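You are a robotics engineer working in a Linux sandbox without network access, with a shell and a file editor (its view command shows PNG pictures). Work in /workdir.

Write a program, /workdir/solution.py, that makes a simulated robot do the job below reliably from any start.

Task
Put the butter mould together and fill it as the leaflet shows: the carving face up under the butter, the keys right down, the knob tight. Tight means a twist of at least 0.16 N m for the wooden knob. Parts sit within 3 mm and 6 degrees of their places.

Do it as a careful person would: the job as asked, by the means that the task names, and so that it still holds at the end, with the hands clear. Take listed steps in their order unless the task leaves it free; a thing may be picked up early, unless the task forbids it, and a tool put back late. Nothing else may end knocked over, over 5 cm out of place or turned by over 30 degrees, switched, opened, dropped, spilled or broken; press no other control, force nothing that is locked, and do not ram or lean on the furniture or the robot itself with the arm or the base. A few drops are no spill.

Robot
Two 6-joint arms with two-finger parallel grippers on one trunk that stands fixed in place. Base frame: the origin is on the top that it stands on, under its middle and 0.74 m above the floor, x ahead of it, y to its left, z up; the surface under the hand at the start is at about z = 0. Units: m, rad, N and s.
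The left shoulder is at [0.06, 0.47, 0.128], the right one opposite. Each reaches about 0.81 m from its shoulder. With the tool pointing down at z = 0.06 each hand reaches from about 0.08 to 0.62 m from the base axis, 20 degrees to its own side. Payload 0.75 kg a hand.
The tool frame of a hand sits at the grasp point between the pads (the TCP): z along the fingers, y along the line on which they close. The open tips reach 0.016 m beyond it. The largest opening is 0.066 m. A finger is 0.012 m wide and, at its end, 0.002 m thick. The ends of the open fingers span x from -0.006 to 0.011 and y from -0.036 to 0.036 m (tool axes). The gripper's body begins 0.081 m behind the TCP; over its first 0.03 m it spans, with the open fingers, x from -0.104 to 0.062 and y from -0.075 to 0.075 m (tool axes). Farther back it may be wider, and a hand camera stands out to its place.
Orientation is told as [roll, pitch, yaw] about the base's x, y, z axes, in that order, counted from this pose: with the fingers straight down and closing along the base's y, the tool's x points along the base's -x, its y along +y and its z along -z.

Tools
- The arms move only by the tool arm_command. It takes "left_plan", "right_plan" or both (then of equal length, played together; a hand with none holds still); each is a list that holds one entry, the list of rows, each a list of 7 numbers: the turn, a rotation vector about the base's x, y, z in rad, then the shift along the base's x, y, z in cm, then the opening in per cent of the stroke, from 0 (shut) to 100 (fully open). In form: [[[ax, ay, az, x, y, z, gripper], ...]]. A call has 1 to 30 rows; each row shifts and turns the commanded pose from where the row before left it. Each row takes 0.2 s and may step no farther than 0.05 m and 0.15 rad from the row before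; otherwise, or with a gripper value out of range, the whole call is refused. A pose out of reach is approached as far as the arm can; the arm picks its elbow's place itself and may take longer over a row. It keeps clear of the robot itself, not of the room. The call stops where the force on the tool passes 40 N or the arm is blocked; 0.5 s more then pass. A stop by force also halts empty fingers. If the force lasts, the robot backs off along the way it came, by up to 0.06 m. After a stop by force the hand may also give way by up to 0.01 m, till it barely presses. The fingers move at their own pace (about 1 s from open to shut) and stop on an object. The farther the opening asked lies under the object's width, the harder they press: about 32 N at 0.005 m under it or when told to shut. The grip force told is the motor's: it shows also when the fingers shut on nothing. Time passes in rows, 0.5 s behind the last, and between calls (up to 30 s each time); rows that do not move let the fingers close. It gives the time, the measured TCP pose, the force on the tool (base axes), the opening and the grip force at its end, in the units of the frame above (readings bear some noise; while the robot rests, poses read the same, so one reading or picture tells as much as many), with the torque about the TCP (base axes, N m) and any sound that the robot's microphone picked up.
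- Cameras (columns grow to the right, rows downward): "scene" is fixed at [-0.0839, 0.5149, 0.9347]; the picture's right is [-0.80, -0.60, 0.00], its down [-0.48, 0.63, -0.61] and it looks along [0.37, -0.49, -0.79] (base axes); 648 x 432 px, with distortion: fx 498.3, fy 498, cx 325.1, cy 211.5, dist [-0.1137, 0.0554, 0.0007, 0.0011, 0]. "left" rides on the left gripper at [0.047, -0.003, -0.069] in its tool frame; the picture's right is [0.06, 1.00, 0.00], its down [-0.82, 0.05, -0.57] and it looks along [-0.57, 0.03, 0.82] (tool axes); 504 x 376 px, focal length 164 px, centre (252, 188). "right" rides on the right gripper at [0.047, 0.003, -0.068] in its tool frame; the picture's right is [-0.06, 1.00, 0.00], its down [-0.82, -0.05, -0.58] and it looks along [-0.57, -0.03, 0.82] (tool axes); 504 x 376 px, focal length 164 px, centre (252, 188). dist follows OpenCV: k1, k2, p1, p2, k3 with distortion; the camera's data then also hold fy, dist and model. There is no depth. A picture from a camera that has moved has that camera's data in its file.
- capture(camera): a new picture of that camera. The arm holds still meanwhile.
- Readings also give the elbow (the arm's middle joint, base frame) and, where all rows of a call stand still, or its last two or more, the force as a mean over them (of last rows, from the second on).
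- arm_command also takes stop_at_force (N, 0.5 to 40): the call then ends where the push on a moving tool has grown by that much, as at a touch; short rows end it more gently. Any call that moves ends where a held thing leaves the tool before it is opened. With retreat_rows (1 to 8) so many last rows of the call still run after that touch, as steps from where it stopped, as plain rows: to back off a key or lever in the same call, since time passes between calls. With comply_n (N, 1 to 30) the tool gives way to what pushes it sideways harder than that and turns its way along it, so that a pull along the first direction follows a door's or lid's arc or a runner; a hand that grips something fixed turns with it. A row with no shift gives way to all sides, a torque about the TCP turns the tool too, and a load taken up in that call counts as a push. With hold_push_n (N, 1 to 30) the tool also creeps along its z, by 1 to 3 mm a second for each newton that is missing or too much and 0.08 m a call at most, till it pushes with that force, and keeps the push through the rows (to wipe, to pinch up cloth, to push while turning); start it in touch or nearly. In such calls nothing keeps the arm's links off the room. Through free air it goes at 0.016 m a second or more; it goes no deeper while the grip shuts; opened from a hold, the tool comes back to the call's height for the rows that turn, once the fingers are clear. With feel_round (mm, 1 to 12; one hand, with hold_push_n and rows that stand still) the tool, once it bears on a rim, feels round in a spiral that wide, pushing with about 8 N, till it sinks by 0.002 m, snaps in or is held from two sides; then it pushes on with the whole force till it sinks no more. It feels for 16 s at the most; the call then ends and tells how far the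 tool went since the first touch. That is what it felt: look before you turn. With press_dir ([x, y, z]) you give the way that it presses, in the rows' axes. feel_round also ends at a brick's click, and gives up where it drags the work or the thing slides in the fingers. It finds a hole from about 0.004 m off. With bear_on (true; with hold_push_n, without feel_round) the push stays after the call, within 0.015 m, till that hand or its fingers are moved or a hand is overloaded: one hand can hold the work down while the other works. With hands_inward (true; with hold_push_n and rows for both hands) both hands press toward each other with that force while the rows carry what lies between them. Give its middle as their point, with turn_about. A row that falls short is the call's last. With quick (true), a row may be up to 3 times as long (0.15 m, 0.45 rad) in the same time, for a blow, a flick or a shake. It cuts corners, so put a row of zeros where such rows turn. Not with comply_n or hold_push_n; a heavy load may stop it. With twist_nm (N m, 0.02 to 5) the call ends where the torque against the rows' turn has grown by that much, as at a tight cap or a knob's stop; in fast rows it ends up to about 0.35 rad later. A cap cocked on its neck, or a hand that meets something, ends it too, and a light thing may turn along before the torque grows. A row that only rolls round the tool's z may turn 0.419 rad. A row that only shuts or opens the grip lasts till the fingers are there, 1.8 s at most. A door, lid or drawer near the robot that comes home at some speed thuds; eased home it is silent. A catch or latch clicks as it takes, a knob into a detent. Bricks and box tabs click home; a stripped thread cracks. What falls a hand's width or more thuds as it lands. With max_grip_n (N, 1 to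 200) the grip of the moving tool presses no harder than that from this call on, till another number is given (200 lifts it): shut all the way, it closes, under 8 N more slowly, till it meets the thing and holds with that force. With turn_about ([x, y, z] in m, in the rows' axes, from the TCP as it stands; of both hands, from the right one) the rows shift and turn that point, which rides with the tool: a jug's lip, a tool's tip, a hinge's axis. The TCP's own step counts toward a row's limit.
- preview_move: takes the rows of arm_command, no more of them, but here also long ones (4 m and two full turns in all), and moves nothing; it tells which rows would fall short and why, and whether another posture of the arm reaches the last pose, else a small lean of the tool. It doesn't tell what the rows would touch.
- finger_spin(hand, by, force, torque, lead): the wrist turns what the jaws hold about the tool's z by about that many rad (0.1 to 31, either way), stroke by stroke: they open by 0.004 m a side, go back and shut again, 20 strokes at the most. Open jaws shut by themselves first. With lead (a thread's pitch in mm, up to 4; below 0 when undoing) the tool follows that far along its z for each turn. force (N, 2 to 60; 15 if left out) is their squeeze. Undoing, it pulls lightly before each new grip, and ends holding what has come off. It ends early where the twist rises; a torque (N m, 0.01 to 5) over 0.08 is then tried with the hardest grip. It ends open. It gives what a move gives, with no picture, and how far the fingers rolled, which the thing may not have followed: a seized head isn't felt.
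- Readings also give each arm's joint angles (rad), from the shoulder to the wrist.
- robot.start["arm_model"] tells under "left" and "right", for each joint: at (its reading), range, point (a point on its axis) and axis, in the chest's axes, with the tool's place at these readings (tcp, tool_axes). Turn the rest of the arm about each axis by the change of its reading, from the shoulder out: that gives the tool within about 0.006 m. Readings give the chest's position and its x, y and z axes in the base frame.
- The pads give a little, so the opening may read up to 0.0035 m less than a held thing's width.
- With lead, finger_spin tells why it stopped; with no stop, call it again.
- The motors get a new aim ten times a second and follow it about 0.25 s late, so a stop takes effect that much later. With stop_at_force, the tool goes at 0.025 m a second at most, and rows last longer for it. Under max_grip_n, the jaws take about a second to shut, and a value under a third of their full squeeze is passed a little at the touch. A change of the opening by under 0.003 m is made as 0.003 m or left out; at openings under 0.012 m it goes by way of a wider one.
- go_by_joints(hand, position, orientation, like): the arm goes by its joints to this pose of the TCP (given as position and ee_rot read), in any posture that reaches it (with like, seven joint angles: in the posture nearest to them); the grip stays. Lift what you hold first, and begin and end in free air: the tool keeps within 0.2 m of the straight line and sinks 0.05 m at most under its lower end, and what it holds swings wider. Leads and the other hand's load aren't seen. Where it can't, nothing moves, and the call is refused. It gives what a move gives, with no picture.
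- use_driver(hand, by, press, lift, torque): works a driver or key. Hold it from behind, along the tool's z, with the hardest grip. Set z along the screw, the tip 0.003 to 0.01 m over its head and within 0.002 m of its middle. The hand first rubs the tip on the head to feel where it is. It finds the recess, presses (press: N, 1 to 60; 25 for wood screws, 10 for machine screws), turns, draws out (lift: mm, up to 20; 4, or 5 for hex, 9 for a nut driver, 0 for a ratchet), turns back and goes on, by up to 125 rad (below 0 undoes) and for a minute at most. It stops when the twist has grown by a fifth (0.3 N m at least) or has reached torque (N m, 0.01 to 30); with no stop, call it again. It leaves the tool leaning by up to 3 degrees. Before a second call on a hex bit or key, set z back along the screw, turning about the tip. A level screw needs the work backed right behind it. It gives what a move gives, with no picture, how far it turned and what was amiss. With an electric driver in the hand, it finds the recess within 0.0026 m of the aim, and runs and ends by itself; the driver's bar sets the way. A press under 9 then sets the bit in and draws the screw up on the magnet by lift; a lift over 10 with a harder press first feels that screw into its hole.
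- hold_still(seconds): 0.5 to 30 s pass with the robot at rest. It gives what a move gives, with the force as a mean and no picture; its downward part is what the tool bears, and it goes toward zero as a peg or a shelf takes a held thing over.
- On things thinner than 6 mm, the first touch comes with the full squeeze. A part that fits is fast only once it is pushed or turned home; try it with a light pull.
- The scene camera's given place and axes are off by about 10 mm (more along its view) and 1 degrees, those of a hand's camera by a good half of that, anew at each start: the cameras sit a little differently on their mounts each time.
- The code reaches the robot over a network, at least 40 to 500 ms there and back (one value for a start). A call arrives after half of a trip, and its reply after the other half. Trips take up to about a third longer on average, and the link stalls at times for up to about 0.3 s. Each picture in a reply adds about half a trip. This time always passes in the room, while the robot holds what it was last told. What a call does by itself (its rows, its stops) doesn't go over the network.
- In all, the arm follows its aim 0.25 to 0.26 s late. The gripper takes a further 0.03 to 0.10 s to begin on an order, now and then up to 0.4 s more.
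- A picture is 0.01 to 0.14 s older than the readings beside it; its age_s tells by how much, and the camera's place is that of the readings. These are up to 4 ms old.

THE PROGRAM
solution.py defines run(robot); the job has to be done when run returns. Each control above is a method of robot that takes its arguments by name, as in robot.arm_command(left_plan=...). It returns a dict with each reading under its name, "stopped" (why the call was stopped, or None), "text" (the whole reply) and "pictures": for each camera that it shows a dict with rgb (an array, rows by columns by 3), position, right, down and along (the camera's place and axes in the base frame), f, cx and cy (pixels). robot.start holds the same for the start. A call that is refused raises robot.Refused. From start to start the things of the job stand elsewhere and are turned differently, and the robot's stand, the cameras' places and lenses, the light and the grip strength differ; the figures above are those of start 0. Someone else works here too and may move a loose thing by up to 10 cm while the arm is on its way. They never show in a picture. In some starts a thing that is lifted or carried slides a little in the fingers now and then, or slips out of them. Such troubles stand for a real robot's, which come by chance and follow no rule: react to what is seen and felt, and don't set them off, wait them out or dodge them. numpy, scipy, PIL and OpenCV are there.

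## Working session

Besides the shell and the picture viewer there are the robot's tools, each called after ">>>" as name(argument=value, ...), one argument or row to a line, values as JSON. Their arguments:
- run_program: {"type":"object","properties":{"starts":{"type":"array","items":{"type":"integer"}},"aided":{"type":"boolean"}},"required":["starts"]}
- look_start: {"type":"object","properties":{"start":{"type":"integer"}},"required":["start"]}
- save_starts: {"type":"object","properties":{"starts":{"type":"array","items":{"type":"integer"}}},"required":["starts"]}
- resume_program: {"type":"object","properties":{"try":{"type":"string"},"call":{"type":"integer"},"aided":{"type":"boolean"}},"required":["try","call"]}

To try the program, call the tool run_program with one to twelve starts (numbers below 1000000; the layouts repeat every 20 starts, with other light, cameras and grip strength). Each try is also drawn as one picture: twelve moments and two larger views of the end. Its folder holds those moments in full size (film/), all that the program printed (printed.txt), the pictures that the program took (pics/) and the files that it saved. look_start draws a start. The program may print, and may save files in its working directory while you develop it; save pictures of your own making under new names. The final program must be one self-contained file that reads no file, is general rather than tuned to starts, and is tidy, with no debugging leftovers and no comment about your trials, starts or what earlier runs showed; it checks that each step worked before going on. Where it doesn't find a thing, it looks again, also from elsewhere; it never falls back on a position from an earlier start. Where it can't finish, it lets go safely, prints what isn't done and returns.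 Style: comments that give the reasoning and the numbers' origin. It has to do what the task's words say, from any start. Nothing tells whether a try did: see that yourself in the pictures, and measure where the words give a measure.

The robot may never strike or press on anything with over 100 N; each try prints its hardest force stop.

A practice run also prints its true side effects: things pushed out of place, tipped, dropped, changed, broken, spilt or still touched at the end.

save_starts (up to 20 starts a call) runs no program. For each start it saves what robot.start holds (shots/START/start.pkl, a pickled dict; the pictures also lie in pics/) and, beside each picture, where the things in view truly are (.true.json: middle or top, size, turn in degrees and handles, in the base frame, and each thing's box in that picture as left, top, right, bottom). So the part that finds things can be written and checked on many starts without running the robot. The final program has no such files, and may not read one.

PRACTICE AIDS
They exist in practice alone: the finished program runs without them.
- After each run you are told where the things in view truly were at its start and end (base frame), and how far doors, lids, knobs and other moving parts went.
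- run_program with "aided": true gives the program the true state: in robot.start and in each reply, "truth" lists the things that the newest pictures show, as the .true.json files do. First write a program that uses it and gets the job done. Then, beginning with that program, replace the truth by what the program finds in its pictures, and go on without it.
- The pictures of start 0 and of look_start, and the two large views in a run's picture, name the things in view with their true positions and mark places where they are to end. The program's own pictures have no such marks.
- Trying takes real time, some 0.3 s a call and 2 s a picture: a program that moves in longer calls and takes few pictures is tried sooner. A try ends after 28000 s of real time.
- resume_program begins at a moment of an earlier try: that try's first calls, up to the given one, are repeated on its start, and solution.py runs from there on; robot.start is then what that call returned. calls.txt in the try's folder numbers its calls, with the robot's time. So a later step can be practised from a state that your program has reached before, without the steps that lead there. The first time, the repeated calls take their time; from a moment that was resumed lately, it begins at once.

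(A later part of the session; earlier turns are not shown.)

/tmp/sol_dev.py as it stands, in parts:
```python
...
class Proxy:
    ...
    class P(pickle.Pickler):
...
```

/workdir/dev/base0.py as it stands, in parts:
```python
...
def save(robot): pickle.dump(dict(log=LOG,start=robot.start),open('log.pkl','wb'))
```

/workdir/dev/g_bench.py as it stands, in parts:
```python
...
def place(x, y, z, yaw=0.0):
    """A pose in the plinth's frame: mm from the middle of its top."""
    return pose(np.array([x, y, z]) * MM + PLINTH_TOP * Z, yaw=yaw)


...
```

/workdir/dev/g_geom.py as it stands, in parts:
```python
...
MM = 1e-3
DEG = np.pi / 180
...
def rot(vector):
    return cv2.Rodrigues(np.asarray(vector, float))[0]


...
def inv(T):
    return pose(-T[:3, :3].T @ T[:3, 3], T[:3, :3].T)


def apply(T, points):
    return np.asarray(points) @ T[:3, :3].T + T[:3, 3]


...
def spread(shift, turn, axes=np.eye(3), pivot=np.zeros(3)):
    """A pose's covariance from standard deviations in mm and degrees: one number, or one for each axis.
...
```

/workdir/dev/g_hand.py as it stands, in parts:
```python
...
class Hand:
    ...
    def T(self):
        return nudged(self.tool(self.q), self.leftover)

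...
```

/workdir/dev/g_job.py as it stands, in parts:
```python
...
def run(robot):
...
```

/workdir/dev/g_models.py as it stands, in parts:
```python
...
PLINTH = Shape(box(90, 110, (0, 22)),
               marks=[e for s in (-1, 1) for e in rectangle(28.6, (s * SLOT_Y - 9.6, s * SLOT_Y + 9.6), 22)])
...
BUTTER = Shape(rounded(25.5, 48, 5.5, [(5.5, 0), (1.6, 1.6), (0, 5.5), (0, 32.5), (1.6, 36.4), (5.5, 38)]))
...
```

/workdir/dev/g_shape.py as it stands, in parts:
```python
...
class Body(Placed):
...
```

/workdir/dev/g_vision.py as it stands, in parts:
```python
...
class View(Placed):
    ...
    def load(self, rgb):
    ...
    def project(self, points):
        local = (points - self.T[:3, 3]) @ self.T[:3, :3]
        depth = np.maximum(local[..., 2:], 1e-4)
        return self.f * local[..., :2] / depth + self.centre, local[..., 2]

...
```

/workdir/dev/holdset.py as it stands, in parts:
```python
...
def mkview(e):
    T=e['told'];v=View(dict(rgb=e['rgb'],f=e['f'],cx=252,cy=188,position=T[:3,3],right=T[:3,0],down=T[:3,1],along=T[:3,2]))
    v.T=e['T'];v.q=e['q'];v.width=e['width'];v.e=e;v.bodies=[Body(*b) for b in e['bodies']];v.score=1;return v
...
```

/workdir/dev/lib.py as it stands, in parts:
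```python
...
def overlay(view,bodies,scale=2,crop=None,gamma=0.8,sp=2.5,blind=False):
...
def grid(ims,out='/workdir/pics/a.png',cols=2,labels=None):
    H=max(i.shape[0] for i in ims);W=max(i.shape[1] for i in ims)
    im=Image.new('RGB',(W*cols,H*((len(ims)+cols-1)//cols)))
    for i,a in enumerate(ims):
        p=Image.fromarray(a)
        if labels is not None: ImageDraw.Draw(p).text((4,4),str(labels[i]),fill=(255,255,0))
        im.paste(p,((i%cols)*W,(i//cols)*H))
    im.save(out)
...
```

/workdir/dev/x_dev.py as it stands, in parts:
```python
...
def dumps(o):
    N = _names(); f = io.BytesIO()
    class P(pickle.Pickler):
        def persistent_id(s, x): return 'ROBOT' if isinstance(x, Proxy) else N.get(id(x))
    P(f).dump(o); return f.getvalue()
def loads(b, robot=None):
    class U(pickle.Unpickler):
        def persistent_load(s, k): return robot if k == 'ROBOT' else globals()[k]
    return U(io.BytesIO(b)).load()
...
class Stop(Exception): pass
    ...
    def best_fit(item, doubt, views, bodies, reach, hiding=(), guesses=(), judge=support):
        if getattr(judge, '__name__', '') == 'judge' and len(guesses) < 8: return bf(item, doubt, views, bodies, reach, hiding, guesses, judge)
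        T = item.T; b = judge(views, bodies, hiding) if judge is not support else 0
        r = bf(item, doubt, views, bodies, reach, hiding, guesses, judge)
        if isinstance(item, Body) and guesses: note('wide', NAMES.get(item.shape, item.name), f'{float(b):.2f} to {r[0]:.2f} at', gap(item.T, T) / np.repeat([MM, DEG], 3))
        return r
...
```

```bash
cd /workdir && cat dev/bu.py dev/lib.py dev/holdset.py dev/x_dev.py dev/build.py; ls runs 2>/dev/null | tail -30; ls
```

```text
exec(open('/workdir/dev/holdset.py').read())
def B(x,r,ins):
    return Shape(rounded(x, 48, r, [(ins, 0), (ins*.29, ins*.29), (0, ins), (0, 38-ins), (ins*.29, 38-ins*.29), (ins, 38)]))
def F(x,y,r):
    a=np.radians([0,30,60,90]);return Shape(rounded(x,y,r,[(r*(1-np.sin(t)),r*(1-np.cos(t))) for t in a]+[(r*(1-np.sin(t)),38-r*(1-np.cos(t))) for t in a]))
SH=[BUTTER,F(26,48,5.5),F(25.5,47.5,5.5),F(26,48,8)]
ims=[];A=[]
for r in sorted(glob.glob('/workdir/runs/03[678]*')):
    if not os.path.exists(r+'/views.pkl'): continue
    E=loads(open(r+'/views.pkl','rb').read())
    K=[i for i,e in enumerate(E) if e['load'] is not None and e['bodies'][e['load']][0] is BUTTER]
    if not K or K[-1]+2>=len(E): continue
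    V=[];tr=None
    for e in E[K[-1]+1:K[-1]+3]:
        v=mkview(e);v.blind=np.unpackbits(e['blind']).reshape(v.blind.shape)>0
        pl=[b for b in v.bodies if b.shape is PLINTH][0].T
        v.T=inv(pl)@v.T
        for b in v.bodies: b.T=inv(pl)@b.T
        V.append(v);N={t['name']:t for t in e['truth']}
        if 'butter block' in N and 'mould plinth' in N: P=N['mould plinth'];tr=rot(Z*-(P['yaw']+90)*DEG)@(np.array(N['butter block']['centre'])-P['centre'])/MM
    if tr is None or abs(tr[2]-42)>2: continue
    oth=[b for b in v.bodies if b.shape is not BUTTER];row=[]
    for S in SH:
        for vs in (V[1:],V):
            b=Body(S,place(0,0,12));sc=best_fit(b,spread([2.5,2,0.1],[0.1,0.1,2]),vs,[b],4,oth,[place(x,y,12) for x in(-2.5,2.5) for y in(-2,2)])[0];row.append([*(b.T[:2,3]/MM-tr[:2]),sc])
        if S is SH[1] and len(ims)<8:
            for v in V:
                u=v.project(apply(b.T,[0,0,.038]))[0].astype(int);ims.append(overlay(v,[b],1.7,(u[0]-110,u[1]-110,u[0]+110,u[1]+110),sp=4))
    A.append(row)
A=np.array(A);print(len(A));print(np.c_[A.mean(0),A.std(0)[:,:2],np.abs(A).max(0)[:,:2]])
grid(ims,cols=4)
import pickle,sys,os
for _f in ('g_geom','g_shape','g_models','g_vision','g_hand','g_bench','g_job'):
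  if os.path.exists(f'/workdir/dev/{_f}.py'):
    exec(compile(open(f'/workdir/dev/{_f}.py').read(),_f,'exec'))
from PIL import Image,ImageDraw
np.set_printoptions(linewidth=200,suppress=True,precision=2)
def truth_bodies(things):
    out=[]
    M={'mould plinth':PLINTH,'end board':END_BOARD,'side board':SIDE_BOARD,'walnut key':KEY,'carved block':BLOCK,'butter block':BUTTER,'presser plate':PRESSER,'wooden knob':KNOB,'mould board':MOULD_TRAY,'butter board':BUTTER_TRAY}
    for t in things:
        if t['name'] in M:
            c=t['centre'];out.append(Body(M[t['name']],pose([c[0],c[1],t['foot_top_z'][0]],yaw=(t['yaw']+90)*DEG),t['name']))
    return out
def start_truth(s):
    import json
    return json.load(open(f'/workdir/shots/{s%20}/pics/000_scene.true.json'))['things']
def overlay(view,bodies,scale=2,crop=None,gamma=0.8,sp=2.5,blind=False):
    a=(255*(view.rgb/255.)**gamma).astype(np.uint8)
    if blind: a=np.where(view.blind[...,None],a//2+np.array([60,0,0],np.uint8),a)
    x0,y0,x1,y1=crop or (0,0,*view.size)
    im=Image.fromarray(a).crop((x0,y0,x1,y1)).resize((int((x1-x0)*scale),int((y1-y0)*scale)),Image.BICUBIC);d=ImageDraw.Draw(im)
    for b in bodies:
        e=Edges(view,b,[o for o in bodies if o is not b],sp)
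        for (u,v) in (e.uv+0.5-[x0,y0])*scale: d.rectangle([u-0.5,v-0.5,u+0.5,v+0.5],fill=(0,255,255))
    return np.array(im)
def grid(ims,out='/workdir/pics/a.png',cols=2,labels=None):
    H=max(i.shape[0] for i in ims);W=max(i.shape[1] for i in ims)
    im=Image.new('RGB',(W*cols,H*((len(ims)+cols-1)//cols)))
    for i,a in enumerate(ims):
        p=Image.fromarray(a)
        if labels is not None: ImageDraw.Draw(p).text((4,4),str(labels[i]),fill=(255,255,0))
        im.paste(p,((i%cols)*W,(i//cols)*H))
    im.save(out)
def dark_mask(v):
    g=cv2.GaussianBlur(v.rgb,(0,0),1.5).astype(int)
    m=((g.max(2)<75)&(g[...,0]-g[...,2]<12))|(g.max(2)<35)
    m=cv2.morphologyEx(m.astype(np.uint8),cv2.MORPH_OPEN,np.ones((7,7)))
    n,l=cv2.connectedComponents(m);keep=set(l[:,0])|set(l[:,-1])|set(l[-1]);keep.discard(0)
    return cv2.dilate(np.isin(l,list(keep)).astype(np.uint8),np.ones((7,7)))>0
def load_cams(runs=('007_start1','007_start15','007_start18')):
    out=[]
    for r in runs:
        P=pickle.load(open(f'/workdir/runs/{r}/cams.pkl','rb'));B=truth_bodies(start_truth(P['s']));V=[]
        for e in P['views']:
            v=View(e['pic']);v.T=e['T'];v.blind=dark_mask(v);v.hand=e['hand'];v.sharp=not(P['s']==18 and e['hand']=='left');V.append(v)
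        out.append((B,V))
    return out
def ortho(items,o,a,b,ra,rb,px=6,top=6,lift=1.5,tick=10):
    """items: (view, body, all bodies); plane o+u*a+v*b in the body's frame (mm); seen from the side of a x b"""
    o,a,b=(np.array(t,float) for t in(o,a,b));n=np.cross(a,b)
    U,W=np.meshgrid(np.arange(ra[0],ra[1],1/px)+.5/px,np.arange(rb[1],rb[0],-1/px)-.5/px)
    L=(o+U[...,None]*a+W[...,None]*b)*MM;c=[]
    for v,body,B in items:
        cen=apply(body.T,L.mean((0,1)));d=v.T[:3,3]-cen;cs=unit(d)@body.T[:3,:3]@n
        uv,dep=v.project(apply(body.T,L[::20,::20].reshape(-1,3)))
        if cs>0.25 and v.sharp and v.shows(uv,dep).mean()>0.6: c.append((cs**0.8/norm(d),v,body,B))
    c.sort(key=lambda t:-t[0]);acc=0;wt=1e-9
    for s,v,body,B in c[:top]:
        P=apply(body.T,L);uv,dep=v.project(P);im=cv2.remap(v.rgb.astype(np.float32),uv.astype(np.float32),None,cv2.INTER_CUBIC)
        w=v.shows(uv,dep).astype(np.float32);Ps=apply(body.T,L[::4,::4]+n*lift*MM);hid=np.zeros(Ps.shape[:2],bool)
        for ob in B:
            if ob.shape not in (MOULD_TRAY,BUTTER_TRAY) or body is ob: hid|=ob.hides(v.T[:3,3],Ps.reshape(-1,3)).reshape(hid.shape)
        w=w*(1.001-cv2.resize(hid.astype(np.float32),w.shape[::-1]))*s**4
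        acc=acc+im*w[...,None];wt=wt+w
    im=np.clip(acc/wt[...,None],0,255);lo,hi=np.percentile(im,[0.5,99.5]);im=(255*np.clip((im-lo)/(hi-lo),0,1)**0.7).astype(np.uint8)
    p=Image.fromarray(im);d=ImageDraw.Draw(p)
    for u in range(int(np.ceil(ra[0]/tick))*tick,int(ra[1]),tick):
        d.text(((u-ra[0])*px+2,0),str(u),fill=(0,255,255))
        for w in range(int(np.ceil(rb[0]/tick))*tick,int(rb[1]),tick):
            x,y=(u-ra[0])*px,(rb[1]-w)*px;d.line([x-2,y,x+2,y],fill=(0,255,255));d.line([x,y-2,x,y+2],fill=(0,255,255));d.text((0,y-5),str(w),fill=(0,255,255))
    return np.array(p)
class Fake:
    def __init__(s,start): s.start=start
def fake(s): return Fake(pickle.load(open(f'/workdir/shots/{s%20}/start.pkl','rb')))
def survey_data(run):
    P=pickle.load(open(f'/workdir/runs/{run}/log.pkl','rb'));H={s:Hand(Fake(P['start']),s) for s in('left','right')};V={'left':[],'right':[]}
    for e in P['log']:
        T=e['told'];v=View(dict(rgb=e['rgb'],f=e['f'],cx=252,cy=188,position=T[:3,3],right=T[:3,0],down=T[:3,1],along=T[:3,2]));v.q=e['q'];v.width=0.066;v.hand=H[e['side']];V[e['side']].append(v);H[e['side']].lenses=[e['lens']]
    return P,H,V
_src=open('/workdir/dev/x_dev.py').read()
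exec(_src[_src.index('import pickle'):_src.index('def install')])
import glob
def rundir(run):
    run=str(run)
    return run if os.path.isdir(run) else (glob.glob(f'/workdir/runs/{run}')+glob.glob(f'/workdir/runs/{run}*'))[0]
def load_views(run):
    out=[]
    for e in loads(open(rundir(run)+'/views.pkl','rb').read()):
        T=e['told'];v=View(dict(rgb=e['rgb'],f=e['f'],cx=252,cy=188,position=T[:3,3],right=T[:3,0],down=T[:3,1],along=T[:3,2]))
        v.T=e['T'];v.q=e['q'];v.width=e['width'];v.e=e;v.blind=np.unpackbits(e['blind']).reshape(v.blind.shape)>0
        v.bodies=[Body(*b) for b in e['bodies']];v.score=1;out.append(v)
    return out
def load_job(run,i): return loads(pickle.load(open(rundir(run)+'/checks.pkl','rb'))[i][1])
def finger_blind(v):
    h=Hand.__new__(Hand);h.lens=v.e['mount'];h.errors=np.zeros(15);h.mask(v)
def plot(series,w=640,h=260,title='',xy=False):
    im=Image.new('RGB',(w,h),'white');d=ImageDraw.Draw(im);cols=['red','blue','green','orange','purple','black']
    S=[(np.asarray(s[0],float),np.asarray(s[1],float)) if xy else (np.arange(len(s)),np.asarray(s,float)) for s in series]
    x0,x1=min(s[0].min() for s in S),max(s[0].max() for s in S);y0,y1=min(s[1].min() for s in S),max(s[1].max() for s in S)
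    f=lambda x,y:(35+(x-x0)/(x1-x0+1e-9)*(w-45),h-15-(y-y0)/(y1-y0+1e-9)*(h-30))
    for y in np.linspace(y0,y1,5): d.line([f(x0,y),f(x1,y)],fill=(220,220,220));d.text((0,f(x0,y)[1]-5),f'{y:.1f}',fill='black')
    for x in np.linspace(x0,x1,5): d.text((f(x,y0)[0]-12,h-12),f'{x:.1f}',fill='black')
    for (x,y),c in zip(S,cols*5):
        P=[f(a,b) for a,b in zip(x,y)];d.line(P,fill=c)
        for p in P: d.rectangle([p[0]-1,p[1]-1,p[0]+1,p[1]+1],fill=c)
    d.text((50,0),title,fill='black');return np.array(im)
exec(open('/workdir/dev/lib.py').read())
TN={'end board':'end board','side board':'side board','key':'walnut key','carved block':'carved block','butter':'butter block','presser':'presser plate','knob':'wooden knob'}
def mkview(e):
    T=e['told'];v=View(dict(rgb=e['rgb'],f=e['f'],cx=252,cy=188,position=T[:3,3],right=T[:3,0],down=T[:3,1],along=T[:3,2]))
    v.T=e['T'];v.q=e['q'];v.width=e['width'];v.e=e;v.bodies=[Body(*b) for b in e['bodies']];v.score=1;return v
def holdviews(runs,names=None):
    for r in runs:
        E=loads(open(rundir(r)+'/views.pkl','rb').read());last=None
        for i,e in enumerate(E):
            k=e['load']
            if k is None or e['truth'] is None: last=None;continue
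            name=NAMES[e['bodies'][k][0]]
            if names and name not in names: last=None;continue
            v=mkview(e);L=v.bodies[k];v.name=name;v.i=i;v.run=r.split('/')[-1];v.L=L;finger_blind(v)
            v.tool=v.T@inv(e['mount']);L.T=v.tool@e['hold']
            P=[t for t in e['truth'] if t['name']=='mould plinth'];P=P[0] if P else lastP;lastP=P
            plinth=[b for b in v.bodies if b.shape is PLINTH][0];v.plinth=plinth
            v.fix=pose(np.array(P['centre'])-[0,0,.011],yaw=(P['yaw']+90)*DEG if abs(P['yaw']+90)>1.5 else 0)@inv(plinth.T)
            c=apply(v.fix@L.T,L.shape.centre);C=[t for t in e['truth'] if t['name']==TN[name]]
            v.true=min(C,key=lambda t:norm(np.array(t['centre'])-c)) if C else None
            if v.true and norm(np.array(v.true['centre'])-c)>0.03: v.true=None
            seats=e.get('seats')
            v.others=[b for j,b in enumerate(v.bodies) if j!=k and b.shape in NAMES and (seats[j] is not None if seats else norm((b.T-plinth.T)[:2,3])<0.09)]
            v.first=last!=(k,e['side']);last=(k,e['side']);v.near=norm((L.T-plinth.T)[:2,3])<0.12
            yield v
def err(v,T):
    if v.true is None: return None
    A=v.fix@T;tilt=np.degrees(np.arccos(min(A[2,2],1)))
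    return np.r_[(apply(A,v.L.shape.centre)-v.true['centre'])/MM,tilt-v.true['tilt']]
RUNS=sorted(glob.glob('/workdir/runs/029*')+glob.glob('/workdir/runs/030*'))
def report(R,detail=True):
    for name in TN:
        E=[e for e in R if e[0]==name]
        if not E: continue
        A=np.array([e[3] for e in E]);print(name,len(A),'mean',A.mean(0),'sd',A.std(0))
        bad=[e for e in E if abs(e[3][3])>2.2 or norm(e[3][:3]-np.median(A[:,:3],0))>2.8]
        print('   bad',len(bad),*[f'{e[1][2:]}#{e[2]}{e[3].round(1)}' for e in bad[:14]*detail])
# ---- development shim: logs, checkpoints
import pickle, io, os, time, traceback, json
CFG = json.load(open('/workdir/dev/cfg.json')) if os.path.exists('/workdir/dev/cfg.json') else {}
np.set_printoptions(linewidth=200, suppress=True, precision=2)
LOG = dict(views=[], lines=[], calls=0, truth=None, t=0, label='')
def note(*a):
    LOG['lines'].append(f"[{LOG['calls']} {LOG['t']:.0f}s] " + ' '.join(str(x) for x in a))
class Proxy:
    def __init__(s, robot): s.r = robot; s.start = robot.start; s.Refused = robot.Refused
    def __getattr__(s, name):
        def call(**k):
            try: r = getattr(s.r, name)(**k)
            except s.r.Refused as e: note('REFUSED', name, e); raise
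            if LOG['calls'] > CFG.get('calls', 1100): raise Stop
            LOG['calls'] += 1; LOG['t'] = r.get('t', LOG['t']); LOG['reply'] = r
            if r.get('truth') is not None and name == 'capture': _moved(r['truth']); LOG['truth'] = r['truth']
            if r.get('stopped'): note('STOPPED', name, r['stopped'])
            if r.get('sound') or 'ound' in r.get('text', '').replace('round', ''): note('SOUND', r.get('sound'), [l for l in r['text'].split('\n') if 'ound' in l])
            if name not in ('arm_command', 'capture', 'go_by_joints'): note(name, k, r['text'][:700].replace('\n', ' | '))
            return r
        return call
SEEN = []
def _moved(truth):
    new = [t for t in truth if not any(t['name'] == o['name'] and norm(np.array(t['centre']) - o['centre']) < 0.0025 and abs(wrap(t['yaw'] - o['yaw'], 360)) < 3 and abs(t['tilt'] - o['tilt']) < 3 for o in SEEN)]
    if new and LOG['label'] != 'survey' and SEEN: note('   true', *[f"{t['name'].split()[-2]} {t['centre']} {t['yaw']} {t['tilt']};" for t in new])
    SEEN.extend(new)
def _names(): return {id(v): k for k, v in globals().items() if isinstance(v, (Shape, type)) and k[0] != '_' and (isinstance(v, Shape) or v.__module__ == __name__)}
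def dumps(o):
    N = _names(); f = io.BytesIO()
    class P(pickle.Pickler):
        def persistent_id(s, x): return 'ROBOT' if isinstance(x, Proxy) else N.get(id(x))
    P(f).dump(o); return f.getvalue()
def loads(b, robot=None):
    class U(pickle.Unpickler):
        def persistent_load(s, k): return robot if k == 'ROBOT' else globals()[k]
    return U(io.BytesIO(b)).load()
def rel(job, T):
    A = inv(job.plinth.T) @ T; R = A[:3, :3]
    if R[0, 0] < 0: R = R @ rot(Z * np.pi)
    return f'{A[:3, 3] / MM - [0, 0, 22]} {rotvec(R) / DEG}'
def wrap_method(cls, name, after, before=None):
    f = getattr(cls, name)
    def g(s, *a, **k):
        if before: before(s, *a, **k)
        try: r = f(s, *a, **k)
        except Trouble:
            if name in ('watch', 'check_loose'): after(s, None, *a, **k)
            raise
        after(s, r, *a, **k); return r
    setattr(cls, name, g)
def keep(job, hand, view, tag=''):
    B = job.bodies
    e = dict(rgb=view.rgb, T=view.T, told=view.told, q=view.q, f=view.f, blind=np.packbits(view.blind), side=hand.side, width=view.width, call=LOG['calls'], label=LOG['label'] + tag,
        bodies=[(b.shape, b.T, b.name) for b in B], seats=[b.seat for b in B], load=B.index(hand.load) if hand.load else None, hold=hand.load.local if hand.load else None, mount=hand.mount, lens=hand.lens, truth=LOG['truth'])
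    if LOG['views'] and LOG['views'][-1]['rgb'] is view.rgb: LOG['views'][-1] = e
    else: LOG['views'].append(e)
def _look(s, view, hand, *a):
    keep(s, hand, view); LOG['view'] = view
    o = f'look#{len(LOG["views"]) - 1} {view.score:.2f} left {hand.leftover * 1000}'
    if hand.load: o += f'\n      load {hand.load.score:.2f} at {rel(s, hand.load.T)} tips {apply(hand.grasp, TIP) / MM} {rotvec(hand.grasp[:3, :3] @ GRASPS[hand.load.shape].pose(np.sign(hand.load.local[0, 1]) * -1, 0)[:3, :3].T) / DEG}'
    note(o)
def _watch(s, view, hand):
    keep(s, hand, LOG['view']); o = f'\n      mould {s.plinth.score:.2f} at {gap(s.plinth.T, LOG.setdefault("plinth", s.plinth.T))[[0, 1, 5]] / [MM, MM, DEG]}'
    if hand.load: o += f'\n      now {rel(s, hand.load.T)}'
    for b in s.seated():
        if b.shape in (END_BOARD, KNOB, PRESSER) or not hand.load: o += f'\n      {b.name[:2]} {gap(b.local, b.seat) / np.repeat([MM, DEG], 3)}'
    LOG['lines'][-1] += o
def _loose(s, r, hand, body, *a):
    keep(s, hand, LOG['view']); LOG['lines'].append(f'      {body.name} {body.score:.2f} at {rel(s, body.T)}')
class Stop(Exception): pass
def install():
    global best_fit
    wrap_method(Bench, 'look', _look); wrap_method(Bench, 'watch', _watch); wrap_method(Bench, 'check_loose', _loose)
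    wrap_method(Bench, 'glance', lambda s, v, hand, *a: keep(s, hand, v, ' glance'))
    wrap_method(Bench, 'locate', lambda s, r, b, v, *a: note('locate', b.name, r, f'{b.score:.2f} at', rel(s, b.T), len(v)))
    wrap_method(Bench, 'map_table', lambda s, r, v: note('mapped', np.array([b.score for b in s.bodies]), np.array([[w.score for w in v[h]] for h in s.hands]).ravel(), 'leaflet', rel(s, s.leaflet.T)))
    wrap_method(Worker, 'plan', lambda s, r, hand, body, *a, **k: note('plan', hand.side, body.name, f'{r[0]:.2f}', r[1], None if r[2] is None else f'z {r[2][:3, 2]} x {r[2][:3, 0]}'))
    bf = best_fit
    def best_fit(item, doubt, views, bodies, reach, hiding=(), guesses=(), judge=support):
        if getattr(judge, '__name__', '') == 'judge' and len(guesses) < 8: return bf(item, doubt, views, bodies, reach, hiding, guesses, judge)
        T = item.T; b = judge(views, bodies, hiding) if judge is not support else 0
        r = bf(item, doubt, views, bodies, reach, hiding, guesses, judge)
        if isinstance(item, Body) and guesses: note('wide', NAMES.get(item.shape, item.name), f'{float(b):.2f} to {r[0]:.2f} at', gap(item.T, T) / np.repeat([MM, DEG], 3))
        return r
    def _thread(s, r):
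        note('thread', r, (s.held - s.stud)[:3, 3] / MM, [(t['name'].split()[0], t['centre']) for t in LOG['truth'] or [] if t['name'] in ('wooden knob', 'presser plate')])
    wrap_method(Job, 'takes_thread', _thread)
    def _bt(s, *a):
        N = {t['name']: t['centre'] for t in LOG['truth'] or []}
        if s.seated(BUTTER) and not s.seated(PRESSER): note('butter est', s.seated(BUTTER)[0].local[:2, 3] / MM, 'is', (np.array(N.get('butter block', np.nan)) - N.get('mould plinth', np.nan)) / MM)
    wrap_method(Bench, 'inspect', _bt)
    wrap_method(Bench, 'confirm', lambda s, r, v, b: note('confirmed', b.name, f'{b.score:.2f} at n', len(matches(v, [b], s.others(b)))))
    def _mv(s, r, *T, n='', **k):
        p = s.load.local[:3, 3] if s.load else TIP; T = [t for t in T if np.ndim(t) == 2]
        note(n, s.side[0], 'off', (apply(s.T, p) - apply(T[-1], p)) / MM, gap(s.T, T[-1])[3:] / DEG, f'q2 {s.q[2]:.2f}', f'tw {s.twist:.2f} w {s.width / MM:.1f}')
    for n in ('travel', 'move'): wrap_method(Hand, n, lambda s, r, *T, n=n, **k: _mv(s, r, *T, n=n))
    def _relax(s, r): note('relax', s.side[0], (s.T - LOG['T'])[:3, 3] / MM)
    wrap_method(Hand, 'relax', _relax, lambda s: LOG.update(T=s.T))
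    def _bring(s, r, *T, **k): LOG['lines'][-1] = LOG['lines'][-1].split(' move ')[0] + f' bring miss {r} now {rel(s, s.hand.load.T)} trim {s.trim / MM}'
    wrap_method(Worker, 'bring', _bring)
    wrap_method(Worker, 'enter', lambda s, r, *a, **k: note('entered', s.trim / MM))
    wrap_method(Hand, 'grip', lambda s, r, o, **k: note('grip', f'{o / MM:.0f} -> {s.width / MM:.1f}', LOG['reply'].get(s.side + '_grasp_force')))
    advance = Job.advance
    def _advance(job):
        i = LOG['i']; LOG['i'] += 1; LOG['job'] = job
        LOG['label'] = 'survey' if not job.mapped else 'search' if job.lost else 'review' if not job.reviewed else NAMES[job.due()[0][0]] if job.due() else 'end'
        LOG['checks'][i] = (LOG['calls'], dumps(job)); LOG['steps'].append(f"{i}:{LOG['label'].split()[0]}@{LOG['calls']}")
        if i >= CFG.get('last', 999) or LOG['troubles'] > CFG.get('troubles', 6): raise Stop
        note('=====', i, LOG['label'])
        try: return advance(job)
        except Trouble as t:
            note('TROUBLE', t); LOG['troubles'] += 1; LOG['steps'].append('!'); raise
    Job.advance = _advance
_run = run
def run(robot):
    global Job
    install(); robot = Proxy(robot); LOG.update(i=0, checks={}, steps=[], troubles=0); cls = Job
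    try:
        if CFG.get('resume'):
            old = pickle.load(open(f"/workdir/runs/{CFG['resume']}/checks.pkl", 'rb')); LOG['i'] = first = CFG['first']
            job = loads(old[first][1], robot); LOG['calls'] = old[first][0]
            LOG['checks'] = {k: v for k, v in old.items() if k < first}
            cls.__new__ = lambda c, *a: job; cls.__init__ = lambda s, r: None
        if robot.start.get('truth'): _moved(robot.start['truth'])
        _run(robot)
    except Stop: pass
    except Exception:
        note(traceback.format_exc()); print(traceback.format_exc()[-600:])
    print(' '.join(LOG['steps']), f"t {LOG['t']:.0f} cpu {time.process_time():.0f}")
    open('log.txt', 'w').write('\n'.join(LOG['lines']) + '\n'); open('views.pkl', 'wb').write(dumps(LOG['views'])); pickle.dump(LOG['checks'], open('checks.pkl', 'wb'))
import sys,os,json
parts=['g_geom','g_shape','g_models','g_vision','g_hand','g_bench','g_job']
s=''.join(open(f'/workdir/dev/{p}.py').read() for p in parts if os.path.exists(f'/workdir/dev/{p}.py'))
cfg={}
for a in sys.argv[1:]:
    if '=' in a:
        k,v=a.split('=');cfg[k]=int(v) if v.lstrip('-').isdigit() else v
    else: s+='\n\n'+open(f'/workdir/dev/{a}.py').read()
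s=s.replace("CFG = json.load(open('/workdir/dev/cfg.json')) if os.path.exists('/workdir/dev/cfg.json') else {}",f'CFG = {cfg!r}')
open('/workdir/solution.py','w').write(s);compile(s,'solution.py','exec');print(s.count('\n'),'lines')
037_start37
038_start40
038_start41
038_start42
038_start45
038_start46
038_start49
038_start50
038_start52
038_start54
038_start58
038_start59
038_start76
039_start40
039_start46
039_start49
039_start58
040_start49
040_start58
040_start76
041_start43
041_start44
041_start47
041_start48
041_start51
041_start53
041_start61
041_start70
041_start72
041_start79
all.txt
dev
old
pics
runs
shots
solution.py
start0
```

```bash
cd /workdir && export OMP_NUM_THREADS=1 OPENBLAS_NUM_THREADS=1 && grep -h "butter est" runs/041_*/log.txt | head -40; cat > dev/bu2.py <<'EOF'
exec(open('/workdir/dev/holdset.py').read())
def butter_sets(pattern):
    for r in sorted(glob.glob(pattern)):
        if not os.path.exists(r+'/views.pkl'): continue
        E=loads(open(r+'/views.pkl','rb').read())
        K=[i for i,e in enumerate(E) if e['load'] is not None and e['bodies'][e['load']][0] is BUTTER]
        if not K: continue
        out=[]
        for i in range(K[-1]+1,len(E)):
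            e=E[i]
            if not e['label'].startswith('butter'): break
            v=mkview(e);v.blind=np.unpackbits(e['blind']).reshape(v.blind.shape)>0
            pl=[b for b in v.bodies if b.shape is PLINTH][0].T
            v.T=inv(pl)@v.T
            for b in v.bodies: b.T=inv(pl)@b.T
            N={t['name']:t for t in e['truth'] or []};v.tr=None;v.i=i;v.run=r.split('/')[-1]
            if 'butter block' in N and 'mould plinth' in N: P=N['mould plinth'];v.tr=rot(Z*-(P['yaw']+90)*DEG)@(np.array(N['butter block']['centre'])-P['centre'])/MM
            out.append(v)
        yield out
if __name__=='__main__':
  ims=[];L=[]
  for V in butter_sets('/workdir/runs/041*'):
    for v in V:
        oth=[b for b in v.bodies if b.shape is not BUTTER];b0=[b for b in v.bodies if b.shape is BUTTER][0]
        b=Body(BUTTER,place(0,0,12));sc=best_fit(b,spread([2.5,2,0.1],[0.1,0.1,2]),[v],[b],4,oth,[place(x,y,12) for x in(-2.5,2.5) for y in(-2,2)])[0]
        print(v.run,v.i,'cam',(v.T[:3,3]/MM).round(),'true',v.tr,'watch',b0.T[:2,3]/MM,'multi',b.T[:2,3]/MM,f'{sc:.2f}')
        if v.run[-2:] in('43','44','51') and len(ims)<12:
            u=v.project(apply(b.T,[0,0,.038]))[0].astype(int);ims.append(overlay(v,[b],2,(u[0]-100,u[1]-90,u[0]+100,u[1]+90),sp=5));L.append(f'{v.run} {v.i}')
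  grid(ims,cols=4,labels=L)
EOF
python3 dev/bu2.py
```

```text
[468 851s] butter est [-2.01 -0.71] is [-2. -2. 42.]
[481 874s] butter est [-2.41  1.  ] is [ 1.  1. 42.]
[493 896s] butter est [-2.27  0.78] is [ 3.  0. 42.]
[506 918s] butter est [-2.24  1.03] is [ 3.  1. 42.]
[475 868s] butter est [-1.44 -1.33] is [ 1. -3. 42.]
[518 970s] butter est [-2.53  1.27] is [-3.  1. 42.]
[531 994s] butter est [-2.87 -0.1 ] is [ 0.  0. 42.]
[544 1018s] butter est [-2.56  1.84] is [ 3.  2. 42.]
[557 1042s] butter est [-2.8   1.84] is [ 3.  2. 42.]
[494 890s] butter est [-0.98  1.33] is [ 0.  2. 42.]
[507 949s] butter est [-0.49 -0.84] is [ 2. -2. 42.]
[449 784s] butter est [-1.06  1.42] is [-1.  2. 42.]
[468 832s] butter est [-0.67 -0.57] is [-1. -1. 42.]
[519 953s] butter est [-1.17 -0.28] is [-1. -1. 42.]
[487 992s] butter est [0.43 1.49] is [-1.  2. 42.]
[482 824s] butter est [1.09 1.25] is [ 0.  2. 42.]
041_start43 130 cam [ -2. -60. 202.] true [-2. -2. 42.] watch [-1.07  0.61] multi [-1.07  0.67] 0.84
041_start43 131 cam [-59.  -9. 227.] true [-2. -2. 42.] watch [-2.01 -0.71] multi [-2.28 -0.72] 0.82
041_start43 132 cam [-51.  -6. 167.] true [-2. -2. 42.] watch [-2.01 -0.71] multi [-1.88 -0.61] 0.77
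041_start43 133 cam [-60.  -9. 228.] true [ 1.  1. 42.] watch [-2.41  1.  ] multi [1.71 0.98] 0.83
041_start43 134 cam [-51.  -5. 166.] true [ 1.  1. 42.] watch [-2.41  1.  ] multi [-1.73  0.77] 0.78
041_start43 135 cam [-59. -10. 228.] true [ 3.  0. 42.] watch [-2.27  0.78] multi [2.96 0.78] 0.83
041_start43 136 cam [-50.  -4. 166.] true [ 3.  0. 42.] watch [-2.27  0.78] multi [-1.89  0.57] 0.77
041_start43 137 cam [-58. -10. 228.] true [ 3.  1. 42.] watch [-2.24  1.03] multi [3.29 1.05] 0.84
041_start44 132 cam [ -3. -70. 197.] true [ 1. -3. 42.] watch [-0.02 -1.8 ] multi [-0.   -1.98] 0.81
041_start44 133 cam [-61.  -3. 227.] true [ 1. -3. 42.] watch [-1.44 -1.33] multi [ 1.48 -1.34] 0.82
041_start47 138 cam [ -5.  60. 220.] true [-2.98  1.05 42.  ] watch [-1.07 -0.43] multi [-1.09 -0.52] 0.82
041_start47 139 cam [-55.  -1. 238.] true [-2.98  1.05 42.  ] watch [-2.53  1.27] multi [-2.7   1.27] 0.84
041_start47 140 cam [-49.   0. 179.] true [-2.98  1.05 42.  ] watch [-2.53  1.27] multi [-2.55  1.34] 0.81
041_start47 141 cam [-58.  -0. 240.] true [ 0.  0. 42.] watch [-2.87 -0.1 ] multi [ 1.4  -0.06] 0.85
041_start47 142 cam [-51.  -3. 177.] true [ 0.  0. 42.] watch [-2.87 -0.1 ] multi [-2.22  0.01] 0.79
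041_start47 143 cam [-57.  -1. 240.] true [ 3.03  1.95 42.  ] watch [-2.56  1.84] multi [3.38 1.81] 0.82
041_start47 144 cam [-50.   1. 179.] true [ 3.03  1.95 42.  ] watch [-2.56  1.84] multi [-2.33  1.86] 0.78
041_start47 145 cam [-55.  -2. 239.] true [ 3.03  1.95 42.  ] watch [-2.8   1.84] multi [3.8  1.85] 0.85
041_start48 134 cam [ -0. -72. 202.] true [ 0.  2. 42.] watch [-0.82 -0.81] multi [-0.9   3.14] 0.79
041_start48 135 cam [-68.  -7. 228.] true [ 0.  2. 42.] watch [-0.98  1.33] multi [-1.26  1.35] 0.80
041_start51 140 cam [ -5. -76. 181.] true [ 2. -2. 42.] watch [ 1.51 -0.44] multi [1.51 0.13] 0.81
041_start51 141 cam [-69. -22. 218.] true [ 2. -2. 42.] watch [-0.49 -0.84] multi [ 3.09 -0.79] 0.81
041_start53 128 cam [  1. -42. 199.] true [-1.  2. 42.] watch [0.02 0.1 ] multi [ 0.03 -0.1 ] 0.79
041_start53 129 cam [-63.  -7. 227.] true [-1.  2. 42.] watch [-1.06  1.42] multi [-1.27  1.45] 0.84
041_start61 130 cam [-13. -66. 208.] true [-1.02 -0.98 42.  ] watch [-0.96 -1.77] multi [-0.98  1.42] 0.75
041_start61 131 cam [-70.   1. 237.] true [-1.02 -0.98 42.  ] watch [-0.67 -0.57] multi [-0.81 -0.6 ] 0.82
041_start70 140 cam [ -3. -65. 204.] true [-1. -1. 42.] watch [-0.31  1.43] multi [-0.3   1.44] 0.82
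041_start70 141 cam [-57.  -9. 226.] true [-1. -1. 42.] watch [-1.17 -0.28] multi [ 0.52 -0.24] 0.83
041_start72 135 cam [ -1. -57. 186.] true [-1.  2. 42.] watch [-0.43  0.33] multi [-0.38  0.27] 0.74
041_start72 136 cam [-50. -13. 219.] true [-1.  2. 42.] watch [0.43 1.49] multi [0.7  1.38] 0.83
041_start79 134 cam [-11. -65. 192.] true [ 0.  2. 42.] watch [ 0.49 -1.94] multi [0.45 3.65] 0.79
041_start79 135 cam [-53.   8. 225.] true [ 0.  2. 42.] watch [1.09 1.25] multi [1.12 1.26] 0.85
```

View /workdir/pics/a.png

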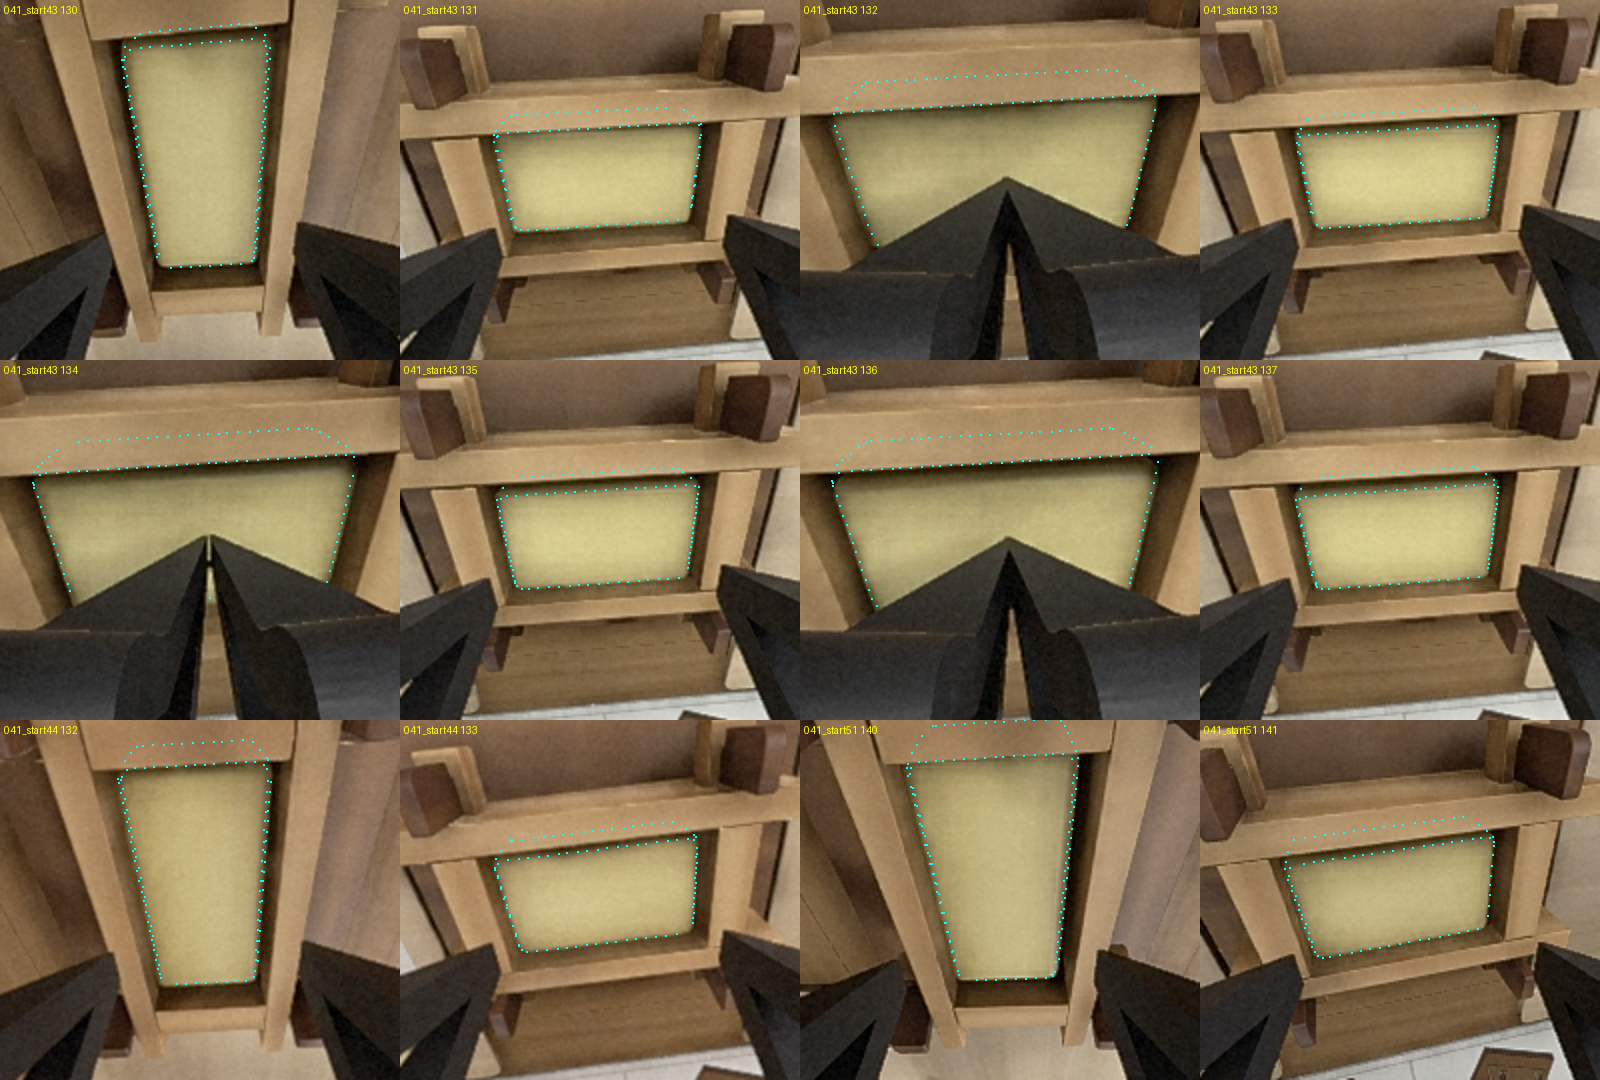

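```bash
cd /workdir && export OMP_NUM_THREADS=1 OPENBLAS_NUM_THREADS=1 && cat > dev/bu3.py <<'EOF'
__name__='x'
exec(open('/workdir/dev/bu2.py').read())
if not os.path.exists('/workdir/dev/bu.pkl'):
    S=[]
    for V in butter_sets('/workdir/runs/0[34][016789]_*'):
        for k,v in enumerate(V):
            if v.tr is None or abs(v.tr[2]-42)>2 or v.width<0.03 or int(v.run[:3])<36: continue
            S.append(dict(e=v.e,T=v.T,B=[(b.shape,b.T,b.name) for b in v.bodies],tr=v.tr,run=v.run,k=k))
    open('/workdir/dev/bu.pkl','wb').write(dumps(S))
S=loads(open('/workdir/dev/bu.pkl','rb').read())
def hue(rgb,e=10,k=500):
    a=rgb.astype(np.float32);return np.dstack([k*(a[...,1]+e)/(a[...,0]+e)]*3)
def lin(rgb,w):
    a=rgb.astype(np.float32);return np.dstack([3*(a[...,1]-w*a[...,0])]*3)
TR={'plain':lambda r:r,'hue':hue,'log':lambda r:60*np.log(r.astype(np.float32)+10),'lin':lambda r:lin(r,0.78),'hueclip':lambda r:np.minimum(hue(r),460)}
R={}
for s in S:
    v=mkview(s['e']);v.T=s['T'];B=[Body(*b) for b in s['B']];oth=[b for b in B if b.shape is not BUTTER];rgb=v.rgb
    kind='side' if abs(v.T[0,3])>0.035 else 'end'
    for n,f in TR.items():
        v.load(f(rgb));v.blind=np.unpackbits(s['e']['blind']).reshape(v.blind.shape)>0
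        b=Body(BUTTER,place(0,0,12));sc=best_fit(b,spread([2.5,2,0.1],[0.1,0.1,2]),[v],[b],4,oth,[place(x,y,12) for x in(-2.5,2.5) for y in(-2,2)])[0]
        R.setdefault((kind,n),[]).append([*s['tr'][:2],*(b.T[:2,3]/MM),sc])
for k,A in R.items():
    A=np.array(A);o=f'{k} {len(A)} sc {A[:,4].mean():.2f} '
    for j in(0,1):
        p=np.polyfit(A[:,j],A[:,2+j],1);d=A[:,2+j]-A[:,j];o+=f' | slope {p[0]:.2f} bias {p[1]:.2f} res {np.std(A[:,2+j]-np.polyval(p,A[:,j])):.2f} sd {d.std():.2f} max {np.abs(d).max():.1f}'
    print(o)
EOF
time python3 dev/bu3.py
```

```text
('end', 'plain') 38 sc 0.79  | slope 0.57 bias -0.01 res 0.38 sd 0.82 max 2.0 | slope 0.41 bias 0.94 res 1.30 sd 1.60 max 3.2
('end', 'hue') 38 sc 0.69  | slope 0.70 bias -0.06 res 0.71 sd 0.87 max 2.1 | slope 0.48 bias 0.32 res 0.84 sd 1.17 max 3.0
('end', 'log') 38 sc 0.76  | slope 0.59 bias 0.01 res 0.44 sd 0.83 max 1.9 | slope 0.41 bias 0.49 res 0.95 sd 1.32 max 2.7
('end', 'lin') 38 sc 0.74  | slope 0.67 bias 0.04 res 0.44 sd 0.71 max 1.7 | slope 0.60 bias 1.24 res 1.06 sd 1.23 max 3.0
('end', 'hueclip') 38 sc 0.69  | slope 0.71 bias -0.02 res 0.72 sd 0.88 max 2.1 | slope 0.51 bias 0.28 res 0.86 sd 1.16 max 3.0
('side', 'plain') 44 sc 0.83  | slope 1.02 bias 0.49 res 0.65 sd 0.65 max 1.7 | slope 0.56 bias 0.33 res 0.31 sd 0.76 max 2.2
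('side', 'hue') 44 sc 0.80  | slope 0.38 bias 0.06 res 0.88 sd 1.50 max 5.3 | slope 0.64 bias 0.27 res 0.34 sd 0.66 max 1.8
('side', 'log') 44 sc 0.82  | slope 0.68 bias 0.24 res 0.63 sd 0.88 max 2.4 | slope 0.59 bias 0.32 res 0.30 sd 0.72 max 2.1
('side', 'lin') 44 sc 0.81  | slope 0.80 bias 0.84 res 0.43 sd 0.59 max 2.4 | slope 0.63 bias 0.27 res 0.32 sd 0.67 max 2.0
('side', 'hueclip') 44 sc 0.80  | slope 0.38 bias 0.06 res 0.88 sd 1.50 max 5.3 | slope 0.64 bias 0.27 res 0.34 sd 0.66 max 1.8
real	0m40.349s
user	0m35.315s
sys	0m4.082s
```

```bash
cd /workdir && export OMP_NUM_THREADS=1 OPENBLAS_NUM_THREADS=1 && cat > dev/bu4.py <<'EOF'
__name__='x'
exec(open('/workdir/dev/bu2.py').read())
S=loads(open('/workdir/dev/bu.pkl','rb').read())
rows=[];A=[]
for s in sorted(S,key=lambda s:s['tr'][1]):
    v=mkview(s['e']);v.T=s['T']
    if abs(v.T[0,3])<0.035: continue
    y=np.arange(-60,60,0.1);x=np.arange(-8,16,1.0)
    P=np.dstack(np.broadcast_arrays(x[:,None],y[None],22+47.0))*MM
    uv=v.project(P)[0].astype(np.float32);p=cv2.remap(v.rgb.astype(np.float32),uv,None,cv2.INTER_CUBIC).mean(0)
    g=np.gradient(cv2.GaussianBlur(p[:,1:2].copy(),(0,0),3)[:,0])
    lo=y[60:180][g[60:180].argmax()];hi=y[-180:-60][g[-180:-60].argmin()]
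    A.append([s['tr'][1],lo,hi,(lo+hi)/2,hi-lo])
    rows.append(np.repeat(p[None],16,0))
A=np.array(A);print(A.round(1))
for j in (1,2,3,4): print(np.polyfit(A[:,0],A[:,j],1))
Image.fromarray(np.vstack(rows).clip(0,255).astype(np.uint8)).save('/workdir/pics/a.png')
EOF
python3 dev/bu4.py
```

```text
[[ -3.  -47.6  45.8  -0.9  93.4]
 [ -3.  -48.2  45.5  -1.3  93.7]
 [ -3.  -48.1  45.5  -1.3  93.6]
 [ -2.  -48.3  46.1  -1.1  94.4]
 [ -2.  -48.4  46.5  -0.9  94.9]
 [ -2.  -47.8  46.2  -0.8  94. ]
 [ -2.  -47.5  45.8  -0.8  93.3]
 [ -2.  -48.5  45.7  -1.4  94.2]
 [ -2.  -48.1  46.5  -0.8  94.6]
 [ -2.  -47.9  46.3  -0.8  94.2]
 [ -2.  -48.1  46.5  -0.8  94.6]
 [ -2.  -48.5  45.9  -1.3  94.4]
 [ -2.  -47.6  46.1  -0.7  93.7]
 [ -2.  -48.5  45.4  -1.5  93.9]
 [ -1.  -48.5  46.3  -1.1  94.8]
 [ -1.  -46.8  47.    0.1  93.8]
 [ -1.  -47.7  46.7  -0.5  94.4]
 [ -1.  -47.9  46.8  -0.5  94.7]
 [ -1.  -47.4  47.7   0.2  95.1]
 [ -1.  -47.2  47.2   0.   94.4]
 [ -1.  -47.7  46.6  -0.5  94.3]
 [ -0.  -46.6  48.4   0.9  95. ]
 [  0.  -47.   47.9   0.5  94.9]
 [  0.  -46.5  47.7   0.6  94.2]
 [  0.  -47.6  47.2  -0.2  94.8]
 [  0.  -47.8  46.8  -0.5  94.6]
 [  0.  -46.7  48.3   0.8  95. ]
 [  0.  -47.7  47.1  -0.3  94.8]
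 [  1.  -46.8  48.2   0.7  95. ]
 [  1.  -46.5  48.5   1.   95. ]
 [  1.  -46.7  48.6   1.   95.3]
 [  1.  -46.5  48.5   1.   95. ]
 [  1.  -46.5  48.5   1.   95. ]
 [  1.  -46.5  48.5   1.   95. ]
 [  1.1 -46.3  48.4   1.1  94.7]
 [  1.1 -46.7  48.2   0.8  94.9]
 [  1.1 -45.8  48.9   1.6  94.7]
 [  1.9 -45.4  49.5   2.1  94.9]
 [  1.9 -45.4  49.4   2.   94.8]
 [  2.  -45.8  48.9   1.6  94.7]
 [  2.  -46.2  48.9   1.4  95.1]
 [  2.  -46.3  48.5   1.1  94.8]
 [  2.  -45.7  49.2   1.8  94.9]
 [  2.  -46.1  49.2   1.6  95.3]]
[  0.51 -47.  ]
[ 0.74 47.65]
[0.63 0.33]
[ 0.24 94.64]
```

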